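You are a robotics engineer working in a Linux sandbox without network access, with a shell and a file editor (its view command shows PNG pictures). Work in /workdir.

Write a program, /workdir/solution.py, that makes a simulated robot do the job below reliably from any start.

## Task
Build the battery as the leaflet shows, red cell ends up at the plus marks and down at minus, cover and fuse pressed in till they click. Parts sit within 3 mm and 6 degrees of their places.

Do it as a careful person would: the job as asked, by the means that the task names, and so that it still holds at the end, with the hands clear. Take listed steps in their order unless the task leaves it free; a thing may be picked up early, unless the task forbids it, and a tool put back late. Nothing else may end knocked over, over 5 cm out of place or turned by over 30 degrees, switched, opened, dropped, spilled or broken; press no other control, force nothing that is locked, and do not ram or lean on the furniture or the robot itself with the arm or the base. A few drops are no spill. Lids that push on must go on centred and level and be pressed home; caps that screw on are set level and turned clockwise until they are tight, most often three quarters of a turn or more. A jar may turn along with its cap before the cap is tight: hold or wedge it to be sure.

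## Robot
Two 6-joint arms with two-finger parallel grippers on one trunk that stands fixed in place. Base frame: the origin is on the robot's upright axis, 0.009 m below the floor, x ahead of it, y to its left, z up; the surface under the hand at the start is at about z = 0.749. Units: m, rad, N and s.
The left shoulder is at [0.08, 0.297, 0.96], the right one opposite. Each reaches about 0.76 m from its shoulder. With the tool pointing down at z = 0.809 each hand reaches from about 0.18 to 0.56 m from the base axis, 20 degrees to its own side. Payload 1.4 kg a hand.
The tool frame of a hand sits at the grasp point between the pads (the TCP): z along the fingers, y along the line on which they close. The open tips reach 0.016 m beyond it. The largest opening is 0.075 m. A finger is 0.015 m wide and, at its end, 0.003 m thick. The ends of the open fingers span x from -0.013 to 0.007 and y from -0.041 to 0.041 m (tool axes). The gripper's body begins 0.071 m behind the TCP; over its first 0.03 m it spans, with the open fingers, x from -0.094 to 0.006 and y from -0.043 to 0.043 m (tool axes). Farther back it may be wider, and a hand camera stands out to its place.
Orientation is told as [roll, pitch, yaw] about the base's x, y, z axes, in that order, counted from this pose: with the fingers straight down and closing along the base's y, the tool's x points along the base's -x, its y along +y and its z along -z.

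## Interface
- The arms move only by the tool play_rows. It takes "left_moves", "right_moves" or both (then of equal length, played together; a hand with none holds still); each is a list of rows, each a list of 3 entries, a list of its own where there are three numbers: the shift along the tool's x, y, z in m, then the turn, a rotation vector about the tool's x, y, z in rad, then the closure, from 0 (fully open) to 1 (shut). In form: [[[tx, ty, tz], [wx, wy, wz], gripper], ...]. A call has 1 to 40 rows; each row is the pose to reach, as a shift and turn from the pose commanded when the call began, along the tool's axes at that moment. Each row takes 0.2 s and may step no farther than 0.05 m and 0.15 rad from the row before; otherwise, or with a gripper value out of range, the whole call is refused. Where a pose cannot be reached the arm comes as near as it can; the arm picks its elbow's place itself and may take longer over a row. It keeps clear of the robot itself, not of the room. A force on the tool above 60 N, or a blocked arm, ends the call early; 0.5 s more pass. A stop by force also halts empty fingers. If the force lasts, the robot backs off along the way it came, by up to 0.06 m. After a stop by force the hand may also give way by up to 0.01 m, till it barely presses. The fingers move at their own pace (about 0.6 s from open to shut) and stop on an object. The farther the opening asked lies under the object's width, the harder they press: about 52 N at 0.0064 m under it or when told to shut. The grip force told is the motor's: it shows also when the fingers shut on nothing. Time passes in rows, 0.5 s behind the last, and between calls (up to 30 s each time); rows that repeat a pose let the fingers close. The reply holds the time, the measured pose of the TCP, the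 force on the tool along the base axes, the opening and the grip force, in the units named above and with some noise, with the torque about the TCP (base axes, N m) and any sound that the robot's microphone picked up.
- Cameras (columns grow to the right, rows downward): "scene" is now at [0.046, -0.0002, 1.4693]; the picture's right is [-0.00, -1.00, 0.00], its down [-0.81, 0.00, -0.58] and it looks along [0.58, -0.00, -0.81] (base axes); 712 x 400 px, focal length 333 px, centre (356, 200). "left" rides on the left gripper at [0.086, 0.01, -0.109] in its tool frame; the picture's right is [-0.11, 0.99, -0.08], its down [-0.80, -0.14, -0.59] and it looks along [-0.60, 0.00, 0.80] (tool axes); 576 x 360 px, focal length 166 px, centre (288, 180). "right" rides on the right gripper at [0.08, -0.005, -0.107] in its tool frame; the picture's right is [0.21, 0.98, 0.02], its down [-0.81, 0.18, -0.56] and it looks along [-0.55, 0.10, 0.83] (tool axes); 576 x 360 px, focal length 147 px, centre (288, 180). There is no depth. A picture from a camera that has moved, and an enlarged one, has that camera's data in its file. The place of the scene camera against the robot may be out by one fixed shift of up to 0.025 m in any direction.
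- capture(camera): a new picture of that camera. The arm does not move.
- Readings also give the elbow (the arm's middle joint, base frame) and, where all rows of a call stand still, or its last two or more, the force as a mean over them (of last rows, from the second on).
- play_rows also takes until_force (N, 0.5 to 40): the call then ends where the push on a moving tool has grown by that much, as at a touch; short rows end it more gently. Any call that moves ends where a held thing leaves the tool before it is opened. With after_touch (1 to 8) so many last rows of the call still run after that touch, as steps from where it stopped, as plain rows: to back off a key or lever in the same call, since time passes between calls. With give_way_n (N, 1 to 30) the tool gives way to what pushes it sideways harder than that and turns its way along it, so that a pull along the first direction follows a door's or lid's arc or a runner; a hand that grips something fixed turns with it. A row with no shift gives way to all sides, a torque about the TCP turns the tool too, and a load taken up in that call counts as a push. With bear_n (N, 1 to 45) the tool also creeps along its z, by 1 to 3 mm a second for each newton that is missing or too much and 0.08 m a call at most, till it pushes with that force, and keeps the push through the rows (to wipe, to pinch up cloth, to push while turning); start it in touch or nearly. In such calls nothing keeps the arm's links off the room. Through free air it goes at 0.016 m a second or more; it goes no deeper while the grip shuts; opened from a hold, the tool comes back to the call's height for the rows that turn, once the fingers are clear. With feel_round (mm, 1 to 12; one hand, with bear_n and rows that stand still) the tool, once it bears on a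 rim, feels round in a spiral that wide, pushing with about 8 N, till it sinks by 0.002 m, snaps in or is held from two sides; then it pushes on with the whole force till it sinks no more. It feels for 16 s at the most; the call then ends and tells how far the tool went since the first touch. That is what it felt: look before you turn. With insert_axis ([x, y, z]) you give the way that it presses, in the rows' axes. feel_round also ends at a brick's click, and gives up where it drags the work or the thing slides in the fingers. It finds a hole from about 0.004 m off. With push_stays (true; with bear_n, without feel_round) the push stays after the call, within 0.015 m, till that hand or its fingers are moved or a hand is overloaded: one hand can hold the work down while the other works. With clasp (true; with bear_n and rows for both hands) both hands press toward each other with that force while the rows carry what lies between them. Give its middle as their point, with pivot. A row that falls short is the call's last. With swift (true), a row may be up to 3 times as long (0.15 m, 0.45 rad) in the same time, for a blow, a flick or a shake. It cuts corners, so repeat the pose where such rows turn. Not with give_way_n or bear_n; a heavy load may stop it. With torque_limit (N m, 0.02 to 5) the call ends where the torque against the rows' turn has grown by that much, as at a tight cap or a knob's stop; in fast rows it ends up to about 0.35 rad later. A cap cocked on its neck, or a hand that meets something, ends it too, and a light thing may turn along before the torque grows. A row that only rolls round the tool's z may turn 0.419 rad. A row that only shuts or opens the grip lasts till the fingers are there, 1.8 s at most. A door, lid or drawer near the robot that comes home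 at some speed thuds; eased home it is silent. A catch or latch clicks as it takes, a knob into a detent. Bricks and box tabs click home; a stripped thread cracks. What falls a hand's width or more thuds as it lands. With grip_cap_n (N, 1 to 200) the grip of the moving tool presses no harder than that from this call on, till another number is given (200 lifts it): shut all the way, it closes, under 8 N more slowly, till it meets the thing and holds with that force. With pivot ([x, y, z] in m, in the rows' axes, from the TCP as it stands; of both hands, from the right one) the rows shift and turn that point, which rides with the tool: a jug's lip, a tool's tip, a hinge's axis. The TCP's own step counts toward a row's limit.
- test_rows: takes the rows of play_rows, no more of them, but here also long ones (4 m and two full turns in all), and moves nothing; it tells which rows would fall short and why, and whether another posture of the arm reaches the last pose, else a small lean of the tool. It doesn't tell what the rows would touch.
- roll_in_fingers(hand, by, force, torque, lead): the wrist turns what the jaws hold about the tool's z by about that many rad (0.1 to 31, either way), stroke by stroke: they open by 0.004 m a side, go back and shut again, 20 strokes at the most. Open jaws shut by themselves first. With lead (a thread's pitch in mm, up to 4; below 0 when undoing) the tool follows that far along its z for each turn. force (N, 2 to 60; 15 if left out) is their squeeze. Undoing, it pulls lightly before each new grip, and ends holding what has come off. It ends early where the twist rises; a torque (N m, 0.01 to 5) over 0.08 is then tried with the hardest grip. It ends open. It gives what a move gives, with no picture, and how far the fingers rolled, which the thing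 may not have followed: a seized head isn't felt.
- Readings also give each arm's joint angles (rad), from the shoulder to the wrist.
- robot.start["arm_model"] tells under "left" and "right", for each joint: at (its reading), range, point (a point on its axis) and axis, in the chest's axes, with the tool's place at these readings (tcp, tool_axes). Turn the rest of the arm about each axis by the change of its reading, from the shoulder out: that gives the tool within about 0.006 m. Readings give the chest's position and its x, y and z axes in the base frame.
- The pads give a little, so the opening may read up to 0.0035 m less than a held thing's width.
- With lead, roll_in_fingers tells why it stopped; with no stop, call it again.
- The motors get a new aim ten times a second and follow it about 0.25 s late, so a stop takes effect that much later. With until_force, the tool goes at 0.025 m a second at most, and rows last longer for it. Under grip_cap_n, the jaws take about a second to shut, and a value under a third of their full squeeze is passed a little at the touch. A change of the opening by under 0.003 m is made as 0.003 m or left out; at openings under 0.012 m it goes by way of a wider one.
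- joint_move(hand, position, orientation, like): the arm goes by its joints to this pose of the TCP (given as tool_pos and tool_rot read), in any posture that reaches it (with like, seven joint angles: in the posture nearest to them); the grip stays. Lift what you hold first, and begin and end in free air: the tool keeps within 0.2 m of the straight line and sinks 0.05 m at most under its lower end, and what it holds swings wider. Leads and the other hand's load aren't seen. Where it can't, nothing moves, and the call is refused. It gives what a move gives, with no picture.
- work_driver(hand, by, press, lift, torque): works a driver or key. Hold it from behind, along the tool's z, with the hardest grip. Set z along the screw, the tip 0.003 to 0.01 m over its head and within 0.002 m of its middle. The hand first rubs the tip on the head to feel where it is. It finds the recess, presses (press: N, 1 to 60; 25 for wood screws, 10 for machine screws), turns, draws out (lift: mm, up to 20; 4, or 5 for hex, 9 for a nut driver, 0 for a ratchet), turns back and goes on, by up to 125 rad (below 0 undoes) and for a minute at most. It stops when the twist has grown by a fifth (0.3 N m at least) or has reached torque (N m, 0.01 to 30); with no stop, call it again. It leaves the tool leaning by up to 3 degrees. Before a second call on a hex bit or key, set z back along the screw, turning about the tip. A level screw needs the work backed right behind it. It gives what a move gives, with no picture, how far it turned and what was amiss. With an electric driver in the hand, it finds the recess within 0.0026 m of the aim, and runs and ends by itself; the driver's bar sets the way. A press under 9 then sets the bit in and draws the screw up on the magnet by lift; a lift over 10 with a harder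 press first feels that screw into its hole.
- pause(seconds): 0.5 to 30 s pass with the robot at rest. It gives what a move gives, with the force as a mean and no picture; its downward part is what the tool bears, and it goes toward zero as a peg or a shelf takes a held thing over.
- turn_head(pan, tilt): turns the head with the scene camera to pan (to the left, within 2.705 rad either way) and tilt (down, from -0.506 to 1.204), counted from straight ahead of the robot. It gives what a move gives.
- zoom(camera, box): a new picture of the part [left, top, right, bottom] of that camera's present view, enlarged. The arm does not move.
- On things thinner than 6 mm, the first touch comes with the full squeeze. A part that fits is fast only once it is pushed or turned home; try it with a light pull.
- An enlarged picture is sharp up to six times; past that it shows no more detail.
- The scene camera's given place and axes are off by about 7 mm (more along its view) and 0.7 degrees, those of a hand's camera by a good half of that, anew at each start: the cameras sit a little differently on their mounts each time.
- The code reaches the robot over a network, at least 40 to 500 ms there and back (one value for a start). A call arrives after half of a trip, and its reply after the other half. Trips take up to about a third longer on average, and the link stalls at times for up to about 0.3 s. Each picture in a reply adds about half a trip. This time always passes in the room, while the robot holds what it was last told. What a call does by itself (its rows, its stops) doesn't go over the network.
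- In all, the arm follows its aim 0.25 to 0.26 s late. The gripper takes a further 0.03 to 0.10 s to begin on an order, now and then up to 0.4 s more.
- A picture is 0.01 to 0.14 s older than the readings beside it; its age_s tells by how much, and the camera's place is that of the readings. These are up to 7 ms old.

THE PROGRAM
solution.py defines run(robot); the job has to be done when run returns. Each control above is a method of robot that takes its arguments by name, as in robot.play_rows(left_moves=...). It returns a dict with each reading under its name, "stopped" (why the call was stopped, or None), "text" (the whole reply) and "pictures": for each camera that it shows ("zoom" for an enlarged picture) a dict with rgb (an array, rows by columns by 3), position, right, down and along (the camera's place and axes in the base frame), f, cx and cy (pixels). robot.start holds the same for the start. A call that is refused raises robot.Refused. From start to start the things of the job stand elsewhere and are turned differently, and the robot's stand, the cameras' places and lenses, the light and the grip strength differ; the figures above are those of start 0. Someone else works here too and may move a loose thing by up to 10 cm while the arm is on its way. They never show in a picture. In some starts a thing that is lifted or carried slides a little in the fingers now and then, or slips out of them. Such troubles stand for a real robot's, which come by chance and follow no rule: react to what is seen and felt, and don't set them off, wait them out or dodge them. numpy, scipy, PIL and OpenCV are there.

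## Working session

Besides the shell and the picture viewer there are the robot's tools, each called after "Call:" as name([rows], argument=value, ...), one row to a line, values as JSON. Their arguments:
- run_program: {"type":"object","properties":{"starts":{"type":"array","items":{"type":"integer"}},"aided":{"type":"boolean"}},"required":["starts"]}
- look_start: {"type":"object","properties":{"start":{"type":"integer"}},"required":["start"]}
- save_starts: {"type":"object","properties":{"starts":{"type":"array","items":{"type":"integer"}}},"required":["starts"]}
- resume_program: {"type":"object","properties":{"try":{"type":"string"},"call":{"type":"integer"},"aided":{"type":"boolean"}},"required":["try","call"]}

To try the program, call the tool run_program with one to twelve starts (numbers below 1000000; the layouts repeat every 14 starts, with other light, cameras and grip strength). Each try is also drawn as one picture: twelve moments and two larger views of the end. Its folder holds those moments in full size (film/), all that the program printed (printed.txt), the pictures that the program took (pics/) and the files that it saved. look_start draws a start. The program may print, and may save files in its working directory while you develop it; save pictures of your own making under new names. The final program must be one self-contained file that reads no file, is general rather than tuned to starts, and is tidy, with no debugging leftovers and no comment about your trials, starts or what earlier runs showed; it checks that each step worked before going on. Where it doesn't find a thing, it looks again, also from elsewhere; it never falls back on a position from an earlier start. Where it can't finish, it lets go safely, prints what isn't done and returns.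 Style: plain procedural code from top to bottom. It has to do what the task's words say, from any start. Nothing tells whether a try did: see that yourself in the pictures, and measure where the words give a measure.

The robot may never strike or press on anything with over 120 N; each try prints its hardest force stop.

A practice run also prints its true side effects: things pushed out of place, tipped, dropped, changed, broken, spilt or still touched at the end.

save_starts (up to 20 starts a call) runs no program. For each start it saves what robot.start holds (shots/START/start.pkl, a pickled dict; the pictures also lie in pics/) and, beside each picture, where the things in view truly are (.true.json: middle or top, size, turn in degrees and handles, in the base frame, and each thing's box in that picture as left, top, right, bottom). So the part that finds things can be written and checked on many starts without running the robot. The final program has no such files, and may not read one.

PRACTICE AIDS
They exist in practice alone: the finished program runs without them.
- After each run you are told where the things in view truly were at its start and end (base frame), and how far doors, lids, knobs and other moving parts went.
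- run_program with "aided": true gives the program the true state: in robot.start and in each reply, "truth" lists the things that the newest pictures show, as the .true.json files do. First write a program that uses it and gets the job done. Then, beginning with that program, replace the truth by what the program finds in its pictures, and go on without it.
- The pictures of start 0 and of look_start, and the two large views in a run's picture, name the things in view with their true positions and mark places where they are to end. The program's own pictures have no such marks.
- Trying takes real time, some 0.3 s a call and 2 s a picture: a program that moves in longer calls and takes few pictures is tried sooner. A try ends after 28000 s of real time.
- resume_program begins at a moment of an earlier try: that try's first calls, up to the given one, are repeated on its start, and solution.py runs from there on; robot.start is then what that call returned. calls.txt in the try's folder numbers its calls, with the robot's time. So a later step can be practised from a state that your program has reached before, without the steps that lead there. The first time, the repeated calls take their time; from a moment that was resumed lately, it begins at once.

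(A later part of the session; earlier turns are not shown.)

```bash
cd /workdir && wc -l src/*.py && ls
```

```text
   192 src/1_geometry.py
   194 src/2_motion.py
   185 src/3_vision.py
   217 src/4_calib.py
   174 src/5_shapes.py
   297 src/6_find.py
   195 src/7_plan.py
   350 src/8_handle.py
   232 src/9_job.py
  2036 total
__pycache__
a.png
all.png
b.png
brief.sh
build.sh
dev
fits.py
lg.sh
mont.py
pics
res.sh
runs
shots
solution.py
src
start0
summ.py
summ2.py
```

```bash
cd /workdir && cat src/8_handle.py
```

```text
# ---------------------------------------------------------------- taking and putting

FINGERTIPS = TIP + [[0, -0.01, 0], [0, 0.01, 0]]


def lifted(hand, pose, height):
    """Motor angles for the pose raised to this height, with the tool leaning outward as far as that needs."""
    axis = unit(np.cross(pose[0] - shoulder(hand), UP))
    tries = [motor_angles(hand, (np.r_[pose[0][:2], height], turn(lean * axis) @ pose[1])) for lean in np.arange(0, 0.8, 0.03)]
    return np.clip(next((q for q in tries if joint_margin(q) > 0), max(tries, key=joint_margin)), JOINT_LOW, JOINT_HIGH)


def route_to(hand, end, held=None):
    """Motor angles up from where the hand is, across above everything, and down to the end pose."""
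    start, maps = true_pose(hand), height_maps(others(held))
    cloud = gripper_cloud(hand, 5 * round(200 * ARM[hand]["width"]))
    if held:
        cloud = np.vstack([cloud, held["grip"][0] + part_cloud(held["kind"]) @ held["grip"][1].T])
    for height in np.arange(min(start[0][2], end[0][2], 0.99), 1.0, 0.01):
        across = np.linspace(*[lifted(hand, pose, max(height, pose[0][2])) for pose in (start, end)], 30)
        if not any(crowding(maps, shifted(true_pose(hand, q), -0.018 * UP), cloud) for q in across):
            break
    up, down = [[lifted(hand, pose, z) for z in np.arange(pose[0][2], height, 0.015)] for pose in (start, end)]
    return up[1:] + list(across) + down[::-1]


def travel(robot, hand, end, held=None):
    return glide(robot, {hand: route_to(hand, end, held)}, 0.12 if held else 0.17)


def go_to_rest(robot, *hands):
    glide(robot, {hand: route_to(hand, rest_pose(hand)) for hand in hands}, 0.17)
    for hand in hands:
        ARM[hand]["local"] = np.zeros(6)


def refit(views, part, spread, holder=None, odds=0.8, reach=12):
    """Brings the part's pose and the arms' calibration into line with the pictures. Tells if the part is there."""
    before = part["pose"], {hand: arm["local"] for hand, arm in ARM.items()}
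    from_hands = [view for view in views if view["camera"] in ARM]
    for reaches in ((reach, 5, 4), (4, 3, 2, 2)):
        pose, corrections, met, missed = fit_part(views, part, spread, reaches, True, holder)
        for view in from_hands:
            correct_arm(view, corrections[view["camera"]])
        part["pose"] = compose(true_pose(holder), pose) if holder else pose
    dev_fit(views, part, before, met, missed, holder)  # DEV
    if met < max(20, odds * missed):
        part["pose"] = before[0]
        for view in from_hands:
            correct_arm(view, before[1][view["camera"]] - ARM[view["camera"]]["local"])
        return False
    if holder:
        part["grip"] = pose
    return True


def start_from_best(views, part, poses, spread):
    """Gives the part that one of the poses from which it fits the pictures best, and tells which it is."""
    scores = []
    for pose in poses:
        part["pose"] = pose
        met, missed = fit_part(views, part, spread, (14, 4, 3, 3), True)[2:]
        scores.append((met - missed) / (met + missed + 20))
    print("guesses", np.round(scores, 2))  # DEV
    part["pose"] = poses[np.argmax(scores)]
    return np.argmax(scores)


def close_views(robot, cameras, part, point, marks=()):
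    views = [look_at(robot, camera, point, 3.6 if part["kind"] == "fuse" else 2.2) for camera in cameras]
    for view in views:
        if view["camera"] in ARM:
            align_hand(view, marks)
    return views


def likeliest_grip(views, hand, part):
    """Tries all the ways in which the part may have slid and swung between the pads."""
    tool, pad = true_pose(hand), mid_pad(6)
    step, swing = (0.0005, 0.06) if part["kind"] == "fuse" else (0.001, 0.025)
    slides = step * np.array([(x, 0, z) for x in range(-14, 15) for z in range(-14, 15)])
    outlines, found = [], []
    for view in views:
        outline, seen = visible_outline(view, part)
        outline = outline[seen & in_picture(view, project(view, at(part["pose"], outline[:, :3])))]
        outlines += [(view, outline[::1 + len(outline) // 90])] * (len(outline) > 0)
    for angle in swing * np.arange(-12, 13):
        grip = compose((pad - ry(angle) @ pad, ry(angle)), part["grip"])
        scores = -np.linalg.norm(slides, axis=1) / step - abs(angle) / swing
        for view, outline in outlines:
            outline = placed(outline, compose(tool, grip))
            across = traced(view, outline)[2] * max(1, 0.8 * step * view["f"] / norm(view["pose"][0] - tool[0]))
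            scores += contrast(view, outline, project(view, outline[:, :3] + (slides @ tool[1].T)[:, None]), across).sum(1)
        found.append((scores.max(), shifted(grip, slides[scores.argmax()])))
    grip = max(found, key=lambda f: f[0])[1]
    print("slid", ((compose(grip, invert(part["grip"]))[0] + (grip[1] @ part["grip"][1].T - np.eye(3)) @ pad) * 1000).round(1), np.degrees(turn_vector(grip[1] @ part["grip"][1].T)[1]).round(1))  # DEV
    return grip


def measure_held(robot, hand, part, focus):
    """Measures how the part lies in the fingers. Tells if it was seen there."""
    part["pose"] = compose(true_pose(hand), part["grip"])
    views = close_views(robot, ("scene", OTHER[hand], hand), part, focus)
    part["pose"] = compose(true_pose(hand), part["grip"])
    part["pose"] = compose(true_pose(hand), likeliest_grip(views, hand, part))
    return refit(views, part, IN_FINGERS, hand, reach=5 if part["kind"] in ("cell", "fuse") else 20)


def holding(hand, hold):
    return -0.0045 < ARM[hand]["width"] - hold["width"] < 0.003


def height_left(hand, goal, points):
    return -shortfall(hand, goal, points)[0][:, 2].mean()


def swing_to(hand, goal, points):
    """Motor angles after the swing of the shoulder that brings the points to their height at the goal."""
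    miss, J = shortfall(hand, goal, points)
    return ARM[hand]["q"] + [0, miss[:, 2].mean() / J[:, 2, 1].mean(), 0, 0, 0, 0]


def take(robot, plan):
    """Picks the part up as planned. Tells if it is in the fingers."""
    hand, part, hold = plan["hand"], plan["part"], plan["grasp"]
    part["pose"] = pose = plan["from"]
    ARM[hand].update(opening=hold["opening"] / 1000, local=np.zeros(6))
    if not travel(robot, hand, backed(compose(pose, hold["pose"]), 0.012, 0.02)):
        return False
    middle, spread = middle_of(part), spread_of(part)
    views = close_views(robot, ("scene", hand), part, middle, KIT["loose"])
    reverse = compose((middle - rz(np.pi) @ middle, rz(np.pi)), pose)
    if part["kind"] == "fuse" and abs(pose[1][2, 2]) < 0.5 and start_from_best(views, part, [pose, reverse], spread):
        print("The fuse lies the other way round.")
        return False
    if not refit(views, part, spread):
        print("The", part["kind"], "is not where it was.")
        forget(part)
        KIT["near_views"] = views[1:]
        return False
    goal, room = compose(part["pose"], hold["pose"]), hold["opening"] / 1000 - hold["width"]
    rise = 0.005 if room > 0.011 else 0.017
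    if not move(robot, hand, backed(goal, 0.012, rise), shifted(goal, rise * UP), speed=0.05):
        return False
    trim(robot, hand, goal, FINGERTIPS, np.clip(room / 10, 0.0005, 0.0014))
    glide(robot, {hand: [swing_to(hand, shifted(goal, max(rise - 0.008, 0) * UP), FINGERTIPS)]}, 0.02, False)
    if rise > 0.008:
        move(robot, hand, goal, speed=0.02, free=False)
    print("at grasp", (compose(invert(goal), true_pose(hand))[0] * 1000).round(1))  # DEV
    if norm(true_pose(hand)[0] - goal[0]) < 0.006:
        set_opening(robot, hand, 0.0)
        found, nominal = compose(invert(true_pose(hand)), part["pose"]), invert(hold["pose"])
        part["grip"] = np.where([1, 0, 1], found[0], nominal[0]), nominal[1]
        print("gripped", ARM[hand]["width"], round(hold["width"], 4), (compose(invert(goal), true_pose(hand))[0] * 1000).round(1))  # DEV
        if holding(hand, hold) and move(robot, hand, shifted(true_pose(hand), 0.022 * UP), speed=0.05, free=False) and holding(hand, hold):
            return True
    print("The", part["kind"], "was not gripped.")
    let_go(robot, hand, hold["opening"])
    return False


def let_go(robot, hand, opening):
    """Stops pushing, opens the fingers to so many millimetres, and draws them back."""
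    bear(robot, hand, 0)
    set_opening(robot, hand, opening / 1000)
    pose = backed(true_pose(hand))
    move(robot, hand, pose, shifted(pose, 0.02 * UP), speed=0.05, free=False)


def lowest_points(part, pose):
    """Points of the held part, in the tool's frame, that lead the way as it is lowered to the pose."""
    points = np.vstack(SOLIDS[part["kind"]])
    heights = points[:, 2] * np.sign(pose[1][2, 2])
    points = points[heights < heights.min() + 1]
    return at(part["grip"], points.mean(0, keepdims=True) if part["kind"] == "cell" else points[np.argsort(points @ [0.1, 1, 0.1])[[0, -1]]])


def tool_for(part, pose):
    """The tool's pose that has the held part at this pose."""
    return compose(pose, invert(part["grip"]))


def carry(robot, plan, pose):
    """Brings the held part to this pose. Tells if it is still in the fingers."""
    hand, part = plan["hand"], plan["part"]
    ARM[hand]["local"] = ARM[hand]["local"] / 2
    return travel(robot, hand, tool_for(part, pose), part) and holding(hand, plan["grasp"])


def put_down(robot, plan):
    """Sets the held part on a free place."""
    hand, part = plan["hand"], plan["part"]
    if carry(robot, plan, shifted(plan["to"], 0.02 * UP)):
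        measure_held(robot, hand, part, middle_of(dict(part, pose=plan["to"])) + 0.02 * UP)
        goal = tool_for(part, plan["to"])
        move(robot, hand, shifted(goal, 0.012 * UP), shifted(goal, (plan["drop"] or -0.005) * UP), speed=0.03, free=False)
    let_go(robot, hand, plan["grasp"]["opening"])
    part.update(pose=plan["to"], propped=False)


def put_aside(robot, plan):
    """Sets the held part on the best free place for this grasp, or else back where it was."""
    part, key = plan["part"], (plan["hand"], plan["number"])
    maps = height_maps(others(part))
    tables = [stand(maps, part["kind"], pose, [(0, 0)]) for pose in spare_poses(maps, part)]
    ways = [table[key] for table in tables if key in table] or [(0, plan["from"])]
    put_down(robot, dict(plan, to=min(ways, key=lambda way: way[0])[1], drop=0))


def watch(robot, hand, point):
    """Brings the hand's camera near to the point, from its own side."""
    R = rest_pose(hand)[1]
    ARM[hand]["opening"] = 0.0
    travel(robot, hand, (point + [-0.07, 0.27 * SIDE[hand], 0.11] - R @ ARM[hand]["mount"][0], R))


def lower_in(robot, plan, goal, points):
    """Lowers the held part from the mouth of its seat step by step, rubbing it round if it sticks. Tells if it is in far enough."""
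    hand, (_, entry, _, enough) = plan["hand"], np.multiply(SEATS[plan["part"]["kind"]], KIT["scale"])
    end, forces = plan["drop"] if plan["drop"] > 0.004 else -0.004, [3, 6]
    left, stuck = height_left(hand, goal, points), False
    while left > min(enough, plan["drop"] + 0.003) and holding(hand, plan["grasp"]):
        if stuck and (not forces or left > entry + 0.006) or norm(shortfall(hand, goal, points)[0].mean(0)[:2]) > 0.008:
            return left < enough
        if stuck:
            bear(robot, hand, forces.pop(0), points.mean(0), 1.5)
        else:
            step = 0.01 if left > entry - 0.004 else 0.025
            move(robot, hand, shifted(goal, max(left - step, end) * UP), speed=0.03, free=False)
        left, stuck = height_left(hand, goal, points), height_left(hand, goal, points) > left - 0.004
        print("lowered", len(forces), (shortfall(hand, goal, points)[0].mean(0) * 1000).round(1), plan["drop"])  # DEV
    return left < enough


def wedge_in(robot, plan, goal, points):
    """Works the blades of the held fuse down the funnel of its socket. Tells if the cameras show them there."""
    hand, part, seat = plan["hand"], plan["part"], plan["to"]
    for force, rub, thrust in ((4, 0, 2), (7, 1.5, 5), (7, 2, 8), (0, 0, 0)):
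        bear(robot, hand, force, points.mean(0), rub, thrust)
        print("wedging", (shortfall(hand, goal, points)[0].mean(0) * 1000).round(1), ARM[hand]["force"])  # DEV
    seen = measure_held(robot, hand, part, seat[0] + 0.007 * UP)
    u, v, z = within((seat[0], KIT["board"][1]), part["pose"][0])
    print("wedged", seen, np.round([u, v, z], 1), np.degrees(turn_vector(seat[1].T @ part["pose"][1])).round(1))  # DEV
    return seen and abs(u) < 1.0 and abs(v) < 2.5 and z + FUSE_LEANING[0][2] < SEATS["fuse"][3]


def insert(robot, plan):
    """Brings the held part over its seat and puts it in. Tells if it went in."""
    hand, part, seat = plan["hand"], plan["part"], plan["to"]
    _, entry, clear, _ = np.multiply(SEATS[part["kind"]], KIT["scale"])
    focus, fine = seat[0] + entry * UP, part["kind"] == "fuse"
    if not carry(robot, plan, shifted(seat, (clear + 0.018) * UP)):
        return False
    if fine:
        watch(robot, OTHER[hand], focus)
    for attempt in range(3):
        if not holding(hand, plan["grasp"]) or not measure_held(robot, hand, part, focus):
            return False
        goal, points = tool_for(part, seat), lowest_points(part, seat)
        rises = np.linspace(max(height_left(hand, goal, points), entry + 0.012), entry + 0.006, 6)
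        if not glide(robot, {hand: [lifted(hand, goal, goal[0][2] + z) for z in rises]}, 0.05) or not holding(hand, plan["grasp"]):
            return False
        for _ in range(3 if fine or attempt else 1):
            measure_held(robot, hand, part, focus)
            goal, points = tool_for(part, seat), lowest_points(part, seat)
            if not trim(robot, hand, shifted(goal, entry * UP), points, 0.0005):
                break
        if height_left(hand, goal, points) < entry + 0.014:
            glide(robot, {hand: [swing_to(hand, shifted(goal, (entry - 0.003) * UP), points)]}, 0.02, False)
            print("entering", (shortfall(hand, shifted(goal, entry * UP), points)[0].mean(0) * 1000).round(1))  # DEV
            if (wedge_in if fine else lower_in)(robot, plan, goal, points):
                return True
        print("The", part["kind"], "did not go in.")
        rise = 0.014 + max(entry - height_left(hand, goal, points), 0)
        move(robot, hand, shifted(true_pose(hand), rise * UP), speed=0.04, free=False)
    return False


def top_of(part):
    axis = part["pose"][1][:, 2]
    return part["pose"][0] + axis * np.sign(axis[2]) * KIT["scale"] * np.vstack(SOLIDS[part["kind"]])[:, 2].max()


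def press_home(robot, part, most):
    """Presses on the part's top with the fingers a little apart, harder and harder till a little past its click."""
    maps, opening, ways = height_maps(others(None)), 9, []
    for hand, lean, bearing in itertools.product(SIDE, (0, 2, 4, 7, 10, 15, 20), range(-90, 91, 15) if part["kind"] == "cell" else [0]):
        R = KIT["board"][1] @ tool_axes(*np.radians([bearing, lean]))
        ways.append((pose_cost(maps, hand, (top_of(part) + 0.005 * UP - R @ TIP, R), opening, 0.003) + lean / 2, hand, R))
    cost, hand, R = min(ways, key=lambda way: way[0])
    ARM[hand].update(opening=opening / 1000, local=np.zeros(6))
    if cost < np.inf and travel(robot, hand, (top_of(part) + 0.02 * UP - R @ TIP, R)):
        refit(close_views(robot, ("scene", hand), part, top_of(part), [part]), part, STANDING_PROUD)
        goal, clicks = (top_of(part) - R @ TIP, R), KIT["clicks"]
        move(robot, hand, shifted(goal, 0.006 * UP), speed=0.04)
        trim(robot, hand, goal, TIP[None], 0.0007)
        glide(robot, {hand: [swing_to(hand, shifted(goal, -0.002 * UP), TIP[None])]}, 0.02, False)
        leeway = 0.007 + norm((top_of(part) - part["pose"][0])[:2])
        for force in range(5, most + 1, 5):
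            if force > most or not bear(robot, hand, force) or norm(shortfall(hand, goal, TIP[None])[0][0, :2]) > leeway:
                break
            if KIT["clicks"] > clicks:
                most = min(most, force + 10)
            print("press", force, (shortfall(hand, goal, TIP[None])[0][0] * 1000).round(1), ARM[hand]["force"], ARM[hand]["width"])  # DEV
        print("pressed", force, KIT["clicks"] - clicks, R[2, 2])  # DEV
        let_go(robot, hand, opening)
    go_to_rest(robot, hand)


def drag_board(robot, goal):
    """Leads the held board to the goal and past it by as much as the wrists give, pushing harder while it lags."""
    past = shifted(goal, 0.005 * unit(goal[0] - KIT["board"][0]))
    starts = {hand: true_pose(hand) for hand in SIDE}
    ends = {hand: compose(past, compose(invert(KIT["board"]), starts[hand])) for hand in SIDE}
    forces = {hand: 2 * unit(ends[hand][0] - starts[hand][0]) for hand in SIDE}
    steps = 1 + int(max(norm(ends[hand][0] - starts[hand][0]) for hand in SIDE) / 0.02)
    for step in range(1, steps + 9):
        poses = {hand: between(starts[hand], ends[hand], min(step / steps, 1)) for hand in SIDE}
        aims = {hand: motor_angles(hand, poses[hand]) - ARM[hand]["sag"] + strain(hand, forces[hand]) for hand in SIDE}
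        ran = play(robot, {hand: list(np.linspace(ARM[hand]["aim"], aims[hand], 5)[1:]) for hand in SIDE})
        lags = {hand: (poses[hand][0] - true_pose(hand)[0]) * [1, 1, 0] for hand in SIDE}
        print("slide", *[(d * 1000).round(1)[:2] for d in lags.values()], *[f.round(1)[:2] for f in forces.values()])  # DEV
        forces = {hand: forces[hand] + 80 * lags[hand] for hand in SIDE}
        if not ran or max(map(norm, forces.values())) > 14 or (step >= steps and max(map(norm, lags.values())) < 0.005):
            break
    put_board(shifted(goal, sum(true_pose(hand)[0] - ends[hand][0] for hand in SIDE) * [0.5, 0.5, 0]))
    play(robot, {hand: list(np.linspace(arm["aim"], arm["q"] - arm["sag"], 5)) for hand, arm in ARM.items()})


def slide_board(robot, goal):
    """Takes the board by both handles and slides it to the goal."""
    maps, grips = height_maps(others(None)), {}
    for hand, side in SIDE.items():
        holds = [grasp((u, side * HANDLE_V, HANDLE_TOP - 4), R, mid_pad(8), 8)["pose"] for u in (-30, 0, 30) for R in leaning(0, range(0, 45, 5))]
        costs = [pose_cost(maps, hand, compose(KIT["board"], hold), 26) + (0 if reachable(hand, compose(goal, hold)) else np.inf) for hold in holds]
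        if min(costs) == np.inf:
            return False
        grips[hand] = compose(KIT["board"], holds[np.argmin(costs)])
        ARM[hand].update(opening=0.026, local=np.zeros(6))
    arrived = (glide(robot, {hand: route_to(hand, shifted(grips[hand], 0.04 * UP)) for hand in SIDE}, 0.17)
               and glide(robot, {hand: straight(hand, [grips[hand]]) for hand in SIDE}, 0.05))
    if arrived and all(0.003 < set_opening(robot, hand, 0.0) < 0.012 for hand in SIDE):
        drag_board(robot, goal)
    for hand in SIDE:
        set_opening(robot, hand, 0.026)
    glide(robot, {hand: straight(hand, [shifted(true_pose(hand), 0.045 * UP)]) for hand in SIDE}, 0.05, False)
    go_to_rest(robot, *SIDE)
    return find_board(robot)
```

```bash
cd /workdir && cat src/9_job.py
```

```text
# ---------------------------------------------------------------- the job

WORKING_DISTANCE = 0.38
CLICKING = ("cover", "fuse")


def build_order(robot):
    """The leaflet's steps as (kind, seat on the board): back row, then front row, each with its plus marks first."""
    view, redness = look_at(robot, "scene", at(KIT["board"], (LABEL_U, 0, 0))), []
    for u, v in POCKETS:
        r, g, _ = np.median(sample(view["image"], project(view, at(KIT["board"], circle(LABEL_U + u, v, 0.7, 7)[None, :, :3])))[0], axis=0)
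        redness.append((r - g) / (r + g + 1))
    plus = [(k % 2 == 1) == (np.median(redness[1::2]) > np.median(redness[::2])) for k in range(len(POCKETS))]
    order = sorted(range(len(POCKETS)), key=lambda k: (-POCKETS[k][0], not plus[k]))
    return ([("cell", ((*POCKETS[k], SEATS["cell"][0]), FLAT if plus[k] else UPSIDE_DOWN)) for k in order]
            + [(kind, ((0, 0, SEATS[kind][0]), FLAT)) for kind in ("spacer", "contact board", "cover", "fuse")])


def seat_pose(kind, seat):
    if kind == "fuse":
        cover = built("cover")[0]["pose"]
        return at(cover, (0, 0, SOCKET_TOP - SEATS[kind][1])), rz(heading(cover[1][:, 0]))
    return at(KIT["board"], seat[0]), KIT["board"][1] @ seat[1]


def look_from_elsewhere(robot):
    """Seeks the missing parts all over the table, and with the hands' cameras behind what hides them from the head."""
    take_stock(robot, wide=True)
    for hand, side in SIDE.items():
        if any(map(missing, SOLIDS)):
            ARM[hand]["opening"] = FULL_OPENING
            travel(robot, hand, (at(KIT["board"], (70, -40 * side, 200)), tool_axes(-1.3 * side, 0.5)))
            views = [look(robot, hand, at(KIT["board"], corners((-60, v - 90, 0), (170, v + 90, 0)))) for v in (0, 170 * side)]
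            align_hand(views[0])
            seek_missing([dict(view, pose=views[0]["pose"]) for view in views], ())
            go_to_rest(robot, hand)


def look_closer(robot, part):
    """Has the part found afresh, with a near picture from a hand."""
    middle = middle_of(part)
    hand = "left" if middle[1] > 0 else "right"
    watch(robot, hand, np.r_[middle[:2], KIT["board"][0][2] + 0.1])
    KIT["near_views"] = close_views(robot, [hand], part, middle)
    go_to_rest(robot, hand)
    forget(part)


def plan_step(kind, seat):
    """The next pick and place for this step. What lies loose on the battery is taken first."""
    pose, parts = seat_pose(kind, seat), [part for part in KIT["loose"] if part["kind"] == kind]
    parts = [part for part in parts if part["pose"][1][2, 2] * pose[1][2, 2] > -0.5] or parts * (not missing(kind))
    stray = next((part for part in KIT["loose"] if over_battery(middle_of(part), 5)), None)
    if stray and not any(part is stray for part in parts):
        return plan_move(stray, None, True)
    if kind == "fuse":
        pose = at(pose, FUSE_LEANING[0]), pose[1] @ FUSE_LEANING[1]
    drops = [(0, 0), (0.006, 0.3), (0.013, 0.6)] if kind == "cell" else [(0, 0), (0.003, 1)]
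    goal = stand(height_maps(others(stray)), kind, pose, drops, SEATS[kind][1] * KIT["scale"] + 0.015)
    for regrasp in (False, True):
        plans = list(filter(None, [plan_move(part, goal, regrasp) for part in ([stray] if stray else parts)]))
        if any(plan["cost"] < 9 for plan in plans):
            break
    return min(plans, key=lambda plan: plan["cost"], default=None)


def carry_out(robot, plan):
    """One pick and place, from rest to rest. Tells if the part was left at its seat."""
    hand, part, at_seat = plan["hand"], plan["part"], False
    print("PLAN", part["kind"], hand, round(plan["cost"], 1), plan["last"], plan["drop"], plan["number"], round(plan["grasp"]["width"], 3), within(KIT["board"], plan["from"][0]).round(), within(KIT["board"], plan["to"][0]).round())  # DEV
    worked = take(robot, plan)
    if worked and not plan["last"]:
        put_down(robot, plan)
    elif worked:
        worked = insert(robot, plan)
        if part["kind"] == "fuse":
            go_to_rest(robot, OTHER[hand])
        at_seat = worked or not holding(hand, plan["grasp"])
        if at_seat:
            print("let go", worked, ARM[hand]["width"])  # DEV
            let_go(robot, hand, plan["grasp"]["opening"])
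        else:
            put_aside(robot, plan)
    if not worked:
        KIT["failed"].append((part["kind"], hand, plan["number"]))
    go_to_rest(robot, hand)
    return at_seat


def height_over_seat(robot, part, seat):
    """How high (mm) the part stands over its seat; None if it isn't there, and infinite if it is askew."""
    (entry, enough), fuse = SEATS[part["kind"]][1::2], part["kind"] == "fuse"
    part["pose"] = seat
    views = close_views(robot, ("scene", *SIDE), part, middle_of(part))
    if not refit(views, part, STANDING_PROUD, odds=1.3):
        poses = [shifted(seat, rise * KIT["scale"] * UP) for rise in np.linspace(0, entry, 4 + int(entry / 12))]
        start_from_best(views, part, poses + fuse * [(poses[2][0], seat[1] @ rx(lean)) for lean in (-0.45, 0.45)], ASKEW)
        if not refit(views, part, ASKEW):
            return None
    off, axis = within(seat, part["pose"][0]), part["pose"][1][:, 2] @ seat[1]
    print("SEATED", part["kind"], off.round(1), np.degrees(np.arcsin(axis[:2])).round(1))  # DEV
    upright = np.all(np.abs(axis[:2]) < ((0.25, 0.6) if fuse else 0.06))
    return (part["pose"][0] - seat[0])[2] / KIT["scale"] if upright and norm(off[:2]) < 2.7 + fuse and abs(off[2]) < enough + 1.5 else np.inf


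def settle(robot, part, seat):
    """Checks the loose part in its seat and presses it home where that is needed. If it is home, it counts as built."""
    clicking = part["kind"] in CLICKING
    for presses in range(4):
        height = height_over_seat(robot, part, seat)
        if height is None or height == np.inf:
            break
        if height < 1.8 and (not clicking or KIT["clicks"] or presses == 3):
            forget(part)
            KIT["built"].append(dict(part, seat=seat, silent=clicking and not KIT["clicks"]))
            KIT.update(failed=[], clicks=0)
            return True
        if presses < 3:
            press_home(robot, part, (55 if clicking else 15) + 15 * min(presses, 1))
    print("The", part["kind"], "is not in its seat.")
    part["propped"] = True
    return False


def check_stack(robot):
    """After a mishap, sees whether the parts that only lie on the cells are still in their seats."""
    while KIT["built"] and KIT["built"][-1]["kind"] in ON_RAILS:
        part = KIT["built"].pop()
        height = height_over_seat(robot, part, part["seat"])
        if height is not None and height < 1.8:
            KIT["built"].append(part)
            return
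        KIT["loose"].append(part)


def start_up(robot):
    """Finds the kit board and calibrates by it. Tells if that worked."""
    renew_aims(robot)
    glide(robot, {hand: [rest_angles(hand)] for hand in SIDE})
    for pan, tilt in ((-0.1, 1.0), (0.2, 0.9), (-0.4, 0.9), (0.0, 1.15)):
        robot.turn_head(pan=pan, tilt=tilt)
        KIT["camera"] = camera_pose(robot.capture(camera="scene")["pictures"]["scene"])
        views = find_board(robot) and survey(robot, False)
        if views:
            seek_missing(views, (), SEARCH_ORDER[:3])
            sight_fingers(robot)
            return sight_board(robot) or (find_board(robot) and sight_board(robot))
    return False


def clear_the_way(robot, goal):
    """Puts on the board the loose parts that it would run into on its way to the goal."""
    for _ in range(5):
        take_stock(robot)
        reach = within(KIT["board"], goal[0])[0]
        strays = [part for part in KIT["loose"] if not on_board(middle_of(part))
                  and np.all(np.abs(within(KIT["board"], middle_of(part))[:2] - (reach / 2, 0)) < (175 + abs(reach) / 2, 315))]
        plan = next(filter(None, (plan_move(part, None, True) for part in strays)), None)
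        if plan is None:
            return
        carry_out(robot, plan)


def move_board(robot, goal):
    """Slides the board to the goal. Tells if it is there."""
    for _ in range(3):
        clear_the_way(robot, goal)
        slide_board(robot, goal)
        print("BOARD", ((KIT["board"][0] - goal[0]) * 1000).round(1), np.degrees(turn_vector(KIT["board"][1] @ goal[1].T)).round(1))  # DEV
        if norm((KIT["board"][0] - goal[0])[:2]) < 0.012:
            return True
    return False


def try_step(robot, kind, seat):
    """One move toward having a part of this kind in this seat. Tells if there was any to make."""
    if not take_stock(robot):
        return False
    pose = seat_pose(kind, seat)
    for part in KIT["loose"]:
        if part["kind"] == kind and norm(part["pose"][0] - pose[0]) < 0.006 and part["pose"][1][:, 2] @ pose[1][:, 2] > 0.8:
            if settle(robot, part, pose):
                return True
    plan = plan_step(kind, seat)
    if not plan:
        for part in [part for part in KIT["loose"] if part["kind"] == kind][:1]:
            look_closer(robot, part)
        look_from_elsewhere(robot)
        plan = plan_step(kind, seat)
    if plan and not (carry_out(robot, plan) and settle(robot, plan["part"], pose)) and plan["last"]:
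        check_stack(robot)
    return bool(plan)


def build(robot):
    """Takes the leaflet's steps in turn, as far as they can be done. Gives those that are left."""
    steps, done, tries = build_order(robot), len(KIT["built"]), 0
    while len(KIT["built"]) < len(steps) and tries < 12:
        dev_save(len(KIT["built"]))  # DEV
        tries += 1 if try_step(robot, *steps[len(KIT["built"])]) else 5
        if len(KIT["built"]) > done:
            done, tries = len(KIT["built"]), 0
    return steps[len(KIT["built"]):]


def do_job(robot):
    """Gives a list of what is not done."""
    if not start_up(robot):
        return ["the kit board was not found, and nothing is built"]
    KIT["home"] = home = KIT["board"]
    dev_save("start")  # DEV
    move_board(robot, shifted(home, home[1][:, 0] * (WORKING_DISTANCE - home[0][0])))
    sight_board(robot)
    KIT["clicks"] = 0
    left = [kind for kind, _ in build(robot)]
    faults = [f"{left.count(kind)} x {kind} to be built in" for kind in SOLIDS if kind in left]
    faults += ["no click was heard from the " + part["kind"] for part in KIT["built"] if part["silent"]]
    dev_save("built")  # DEV
    if not move_board(robot, home):
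        faults.append("the kit board is not quite back in its place")
    return faults


def run(robot):
    set_up(robot)
    try:
        faults = do_job(robot)
    except robot.Refused as refusal:
        faults = [f"only {len(KIT['built'])} parts are built in, since the robot refused a call ({refusal})"]
        for hand, arm in ARM.items():
            let_go(robot, hand, min(arm["width"] + 0.014, FULL_OPENING) * 1000)
    print("Not done: " + "; ".join(faults) + "." if faults else "The battery is built.")
```

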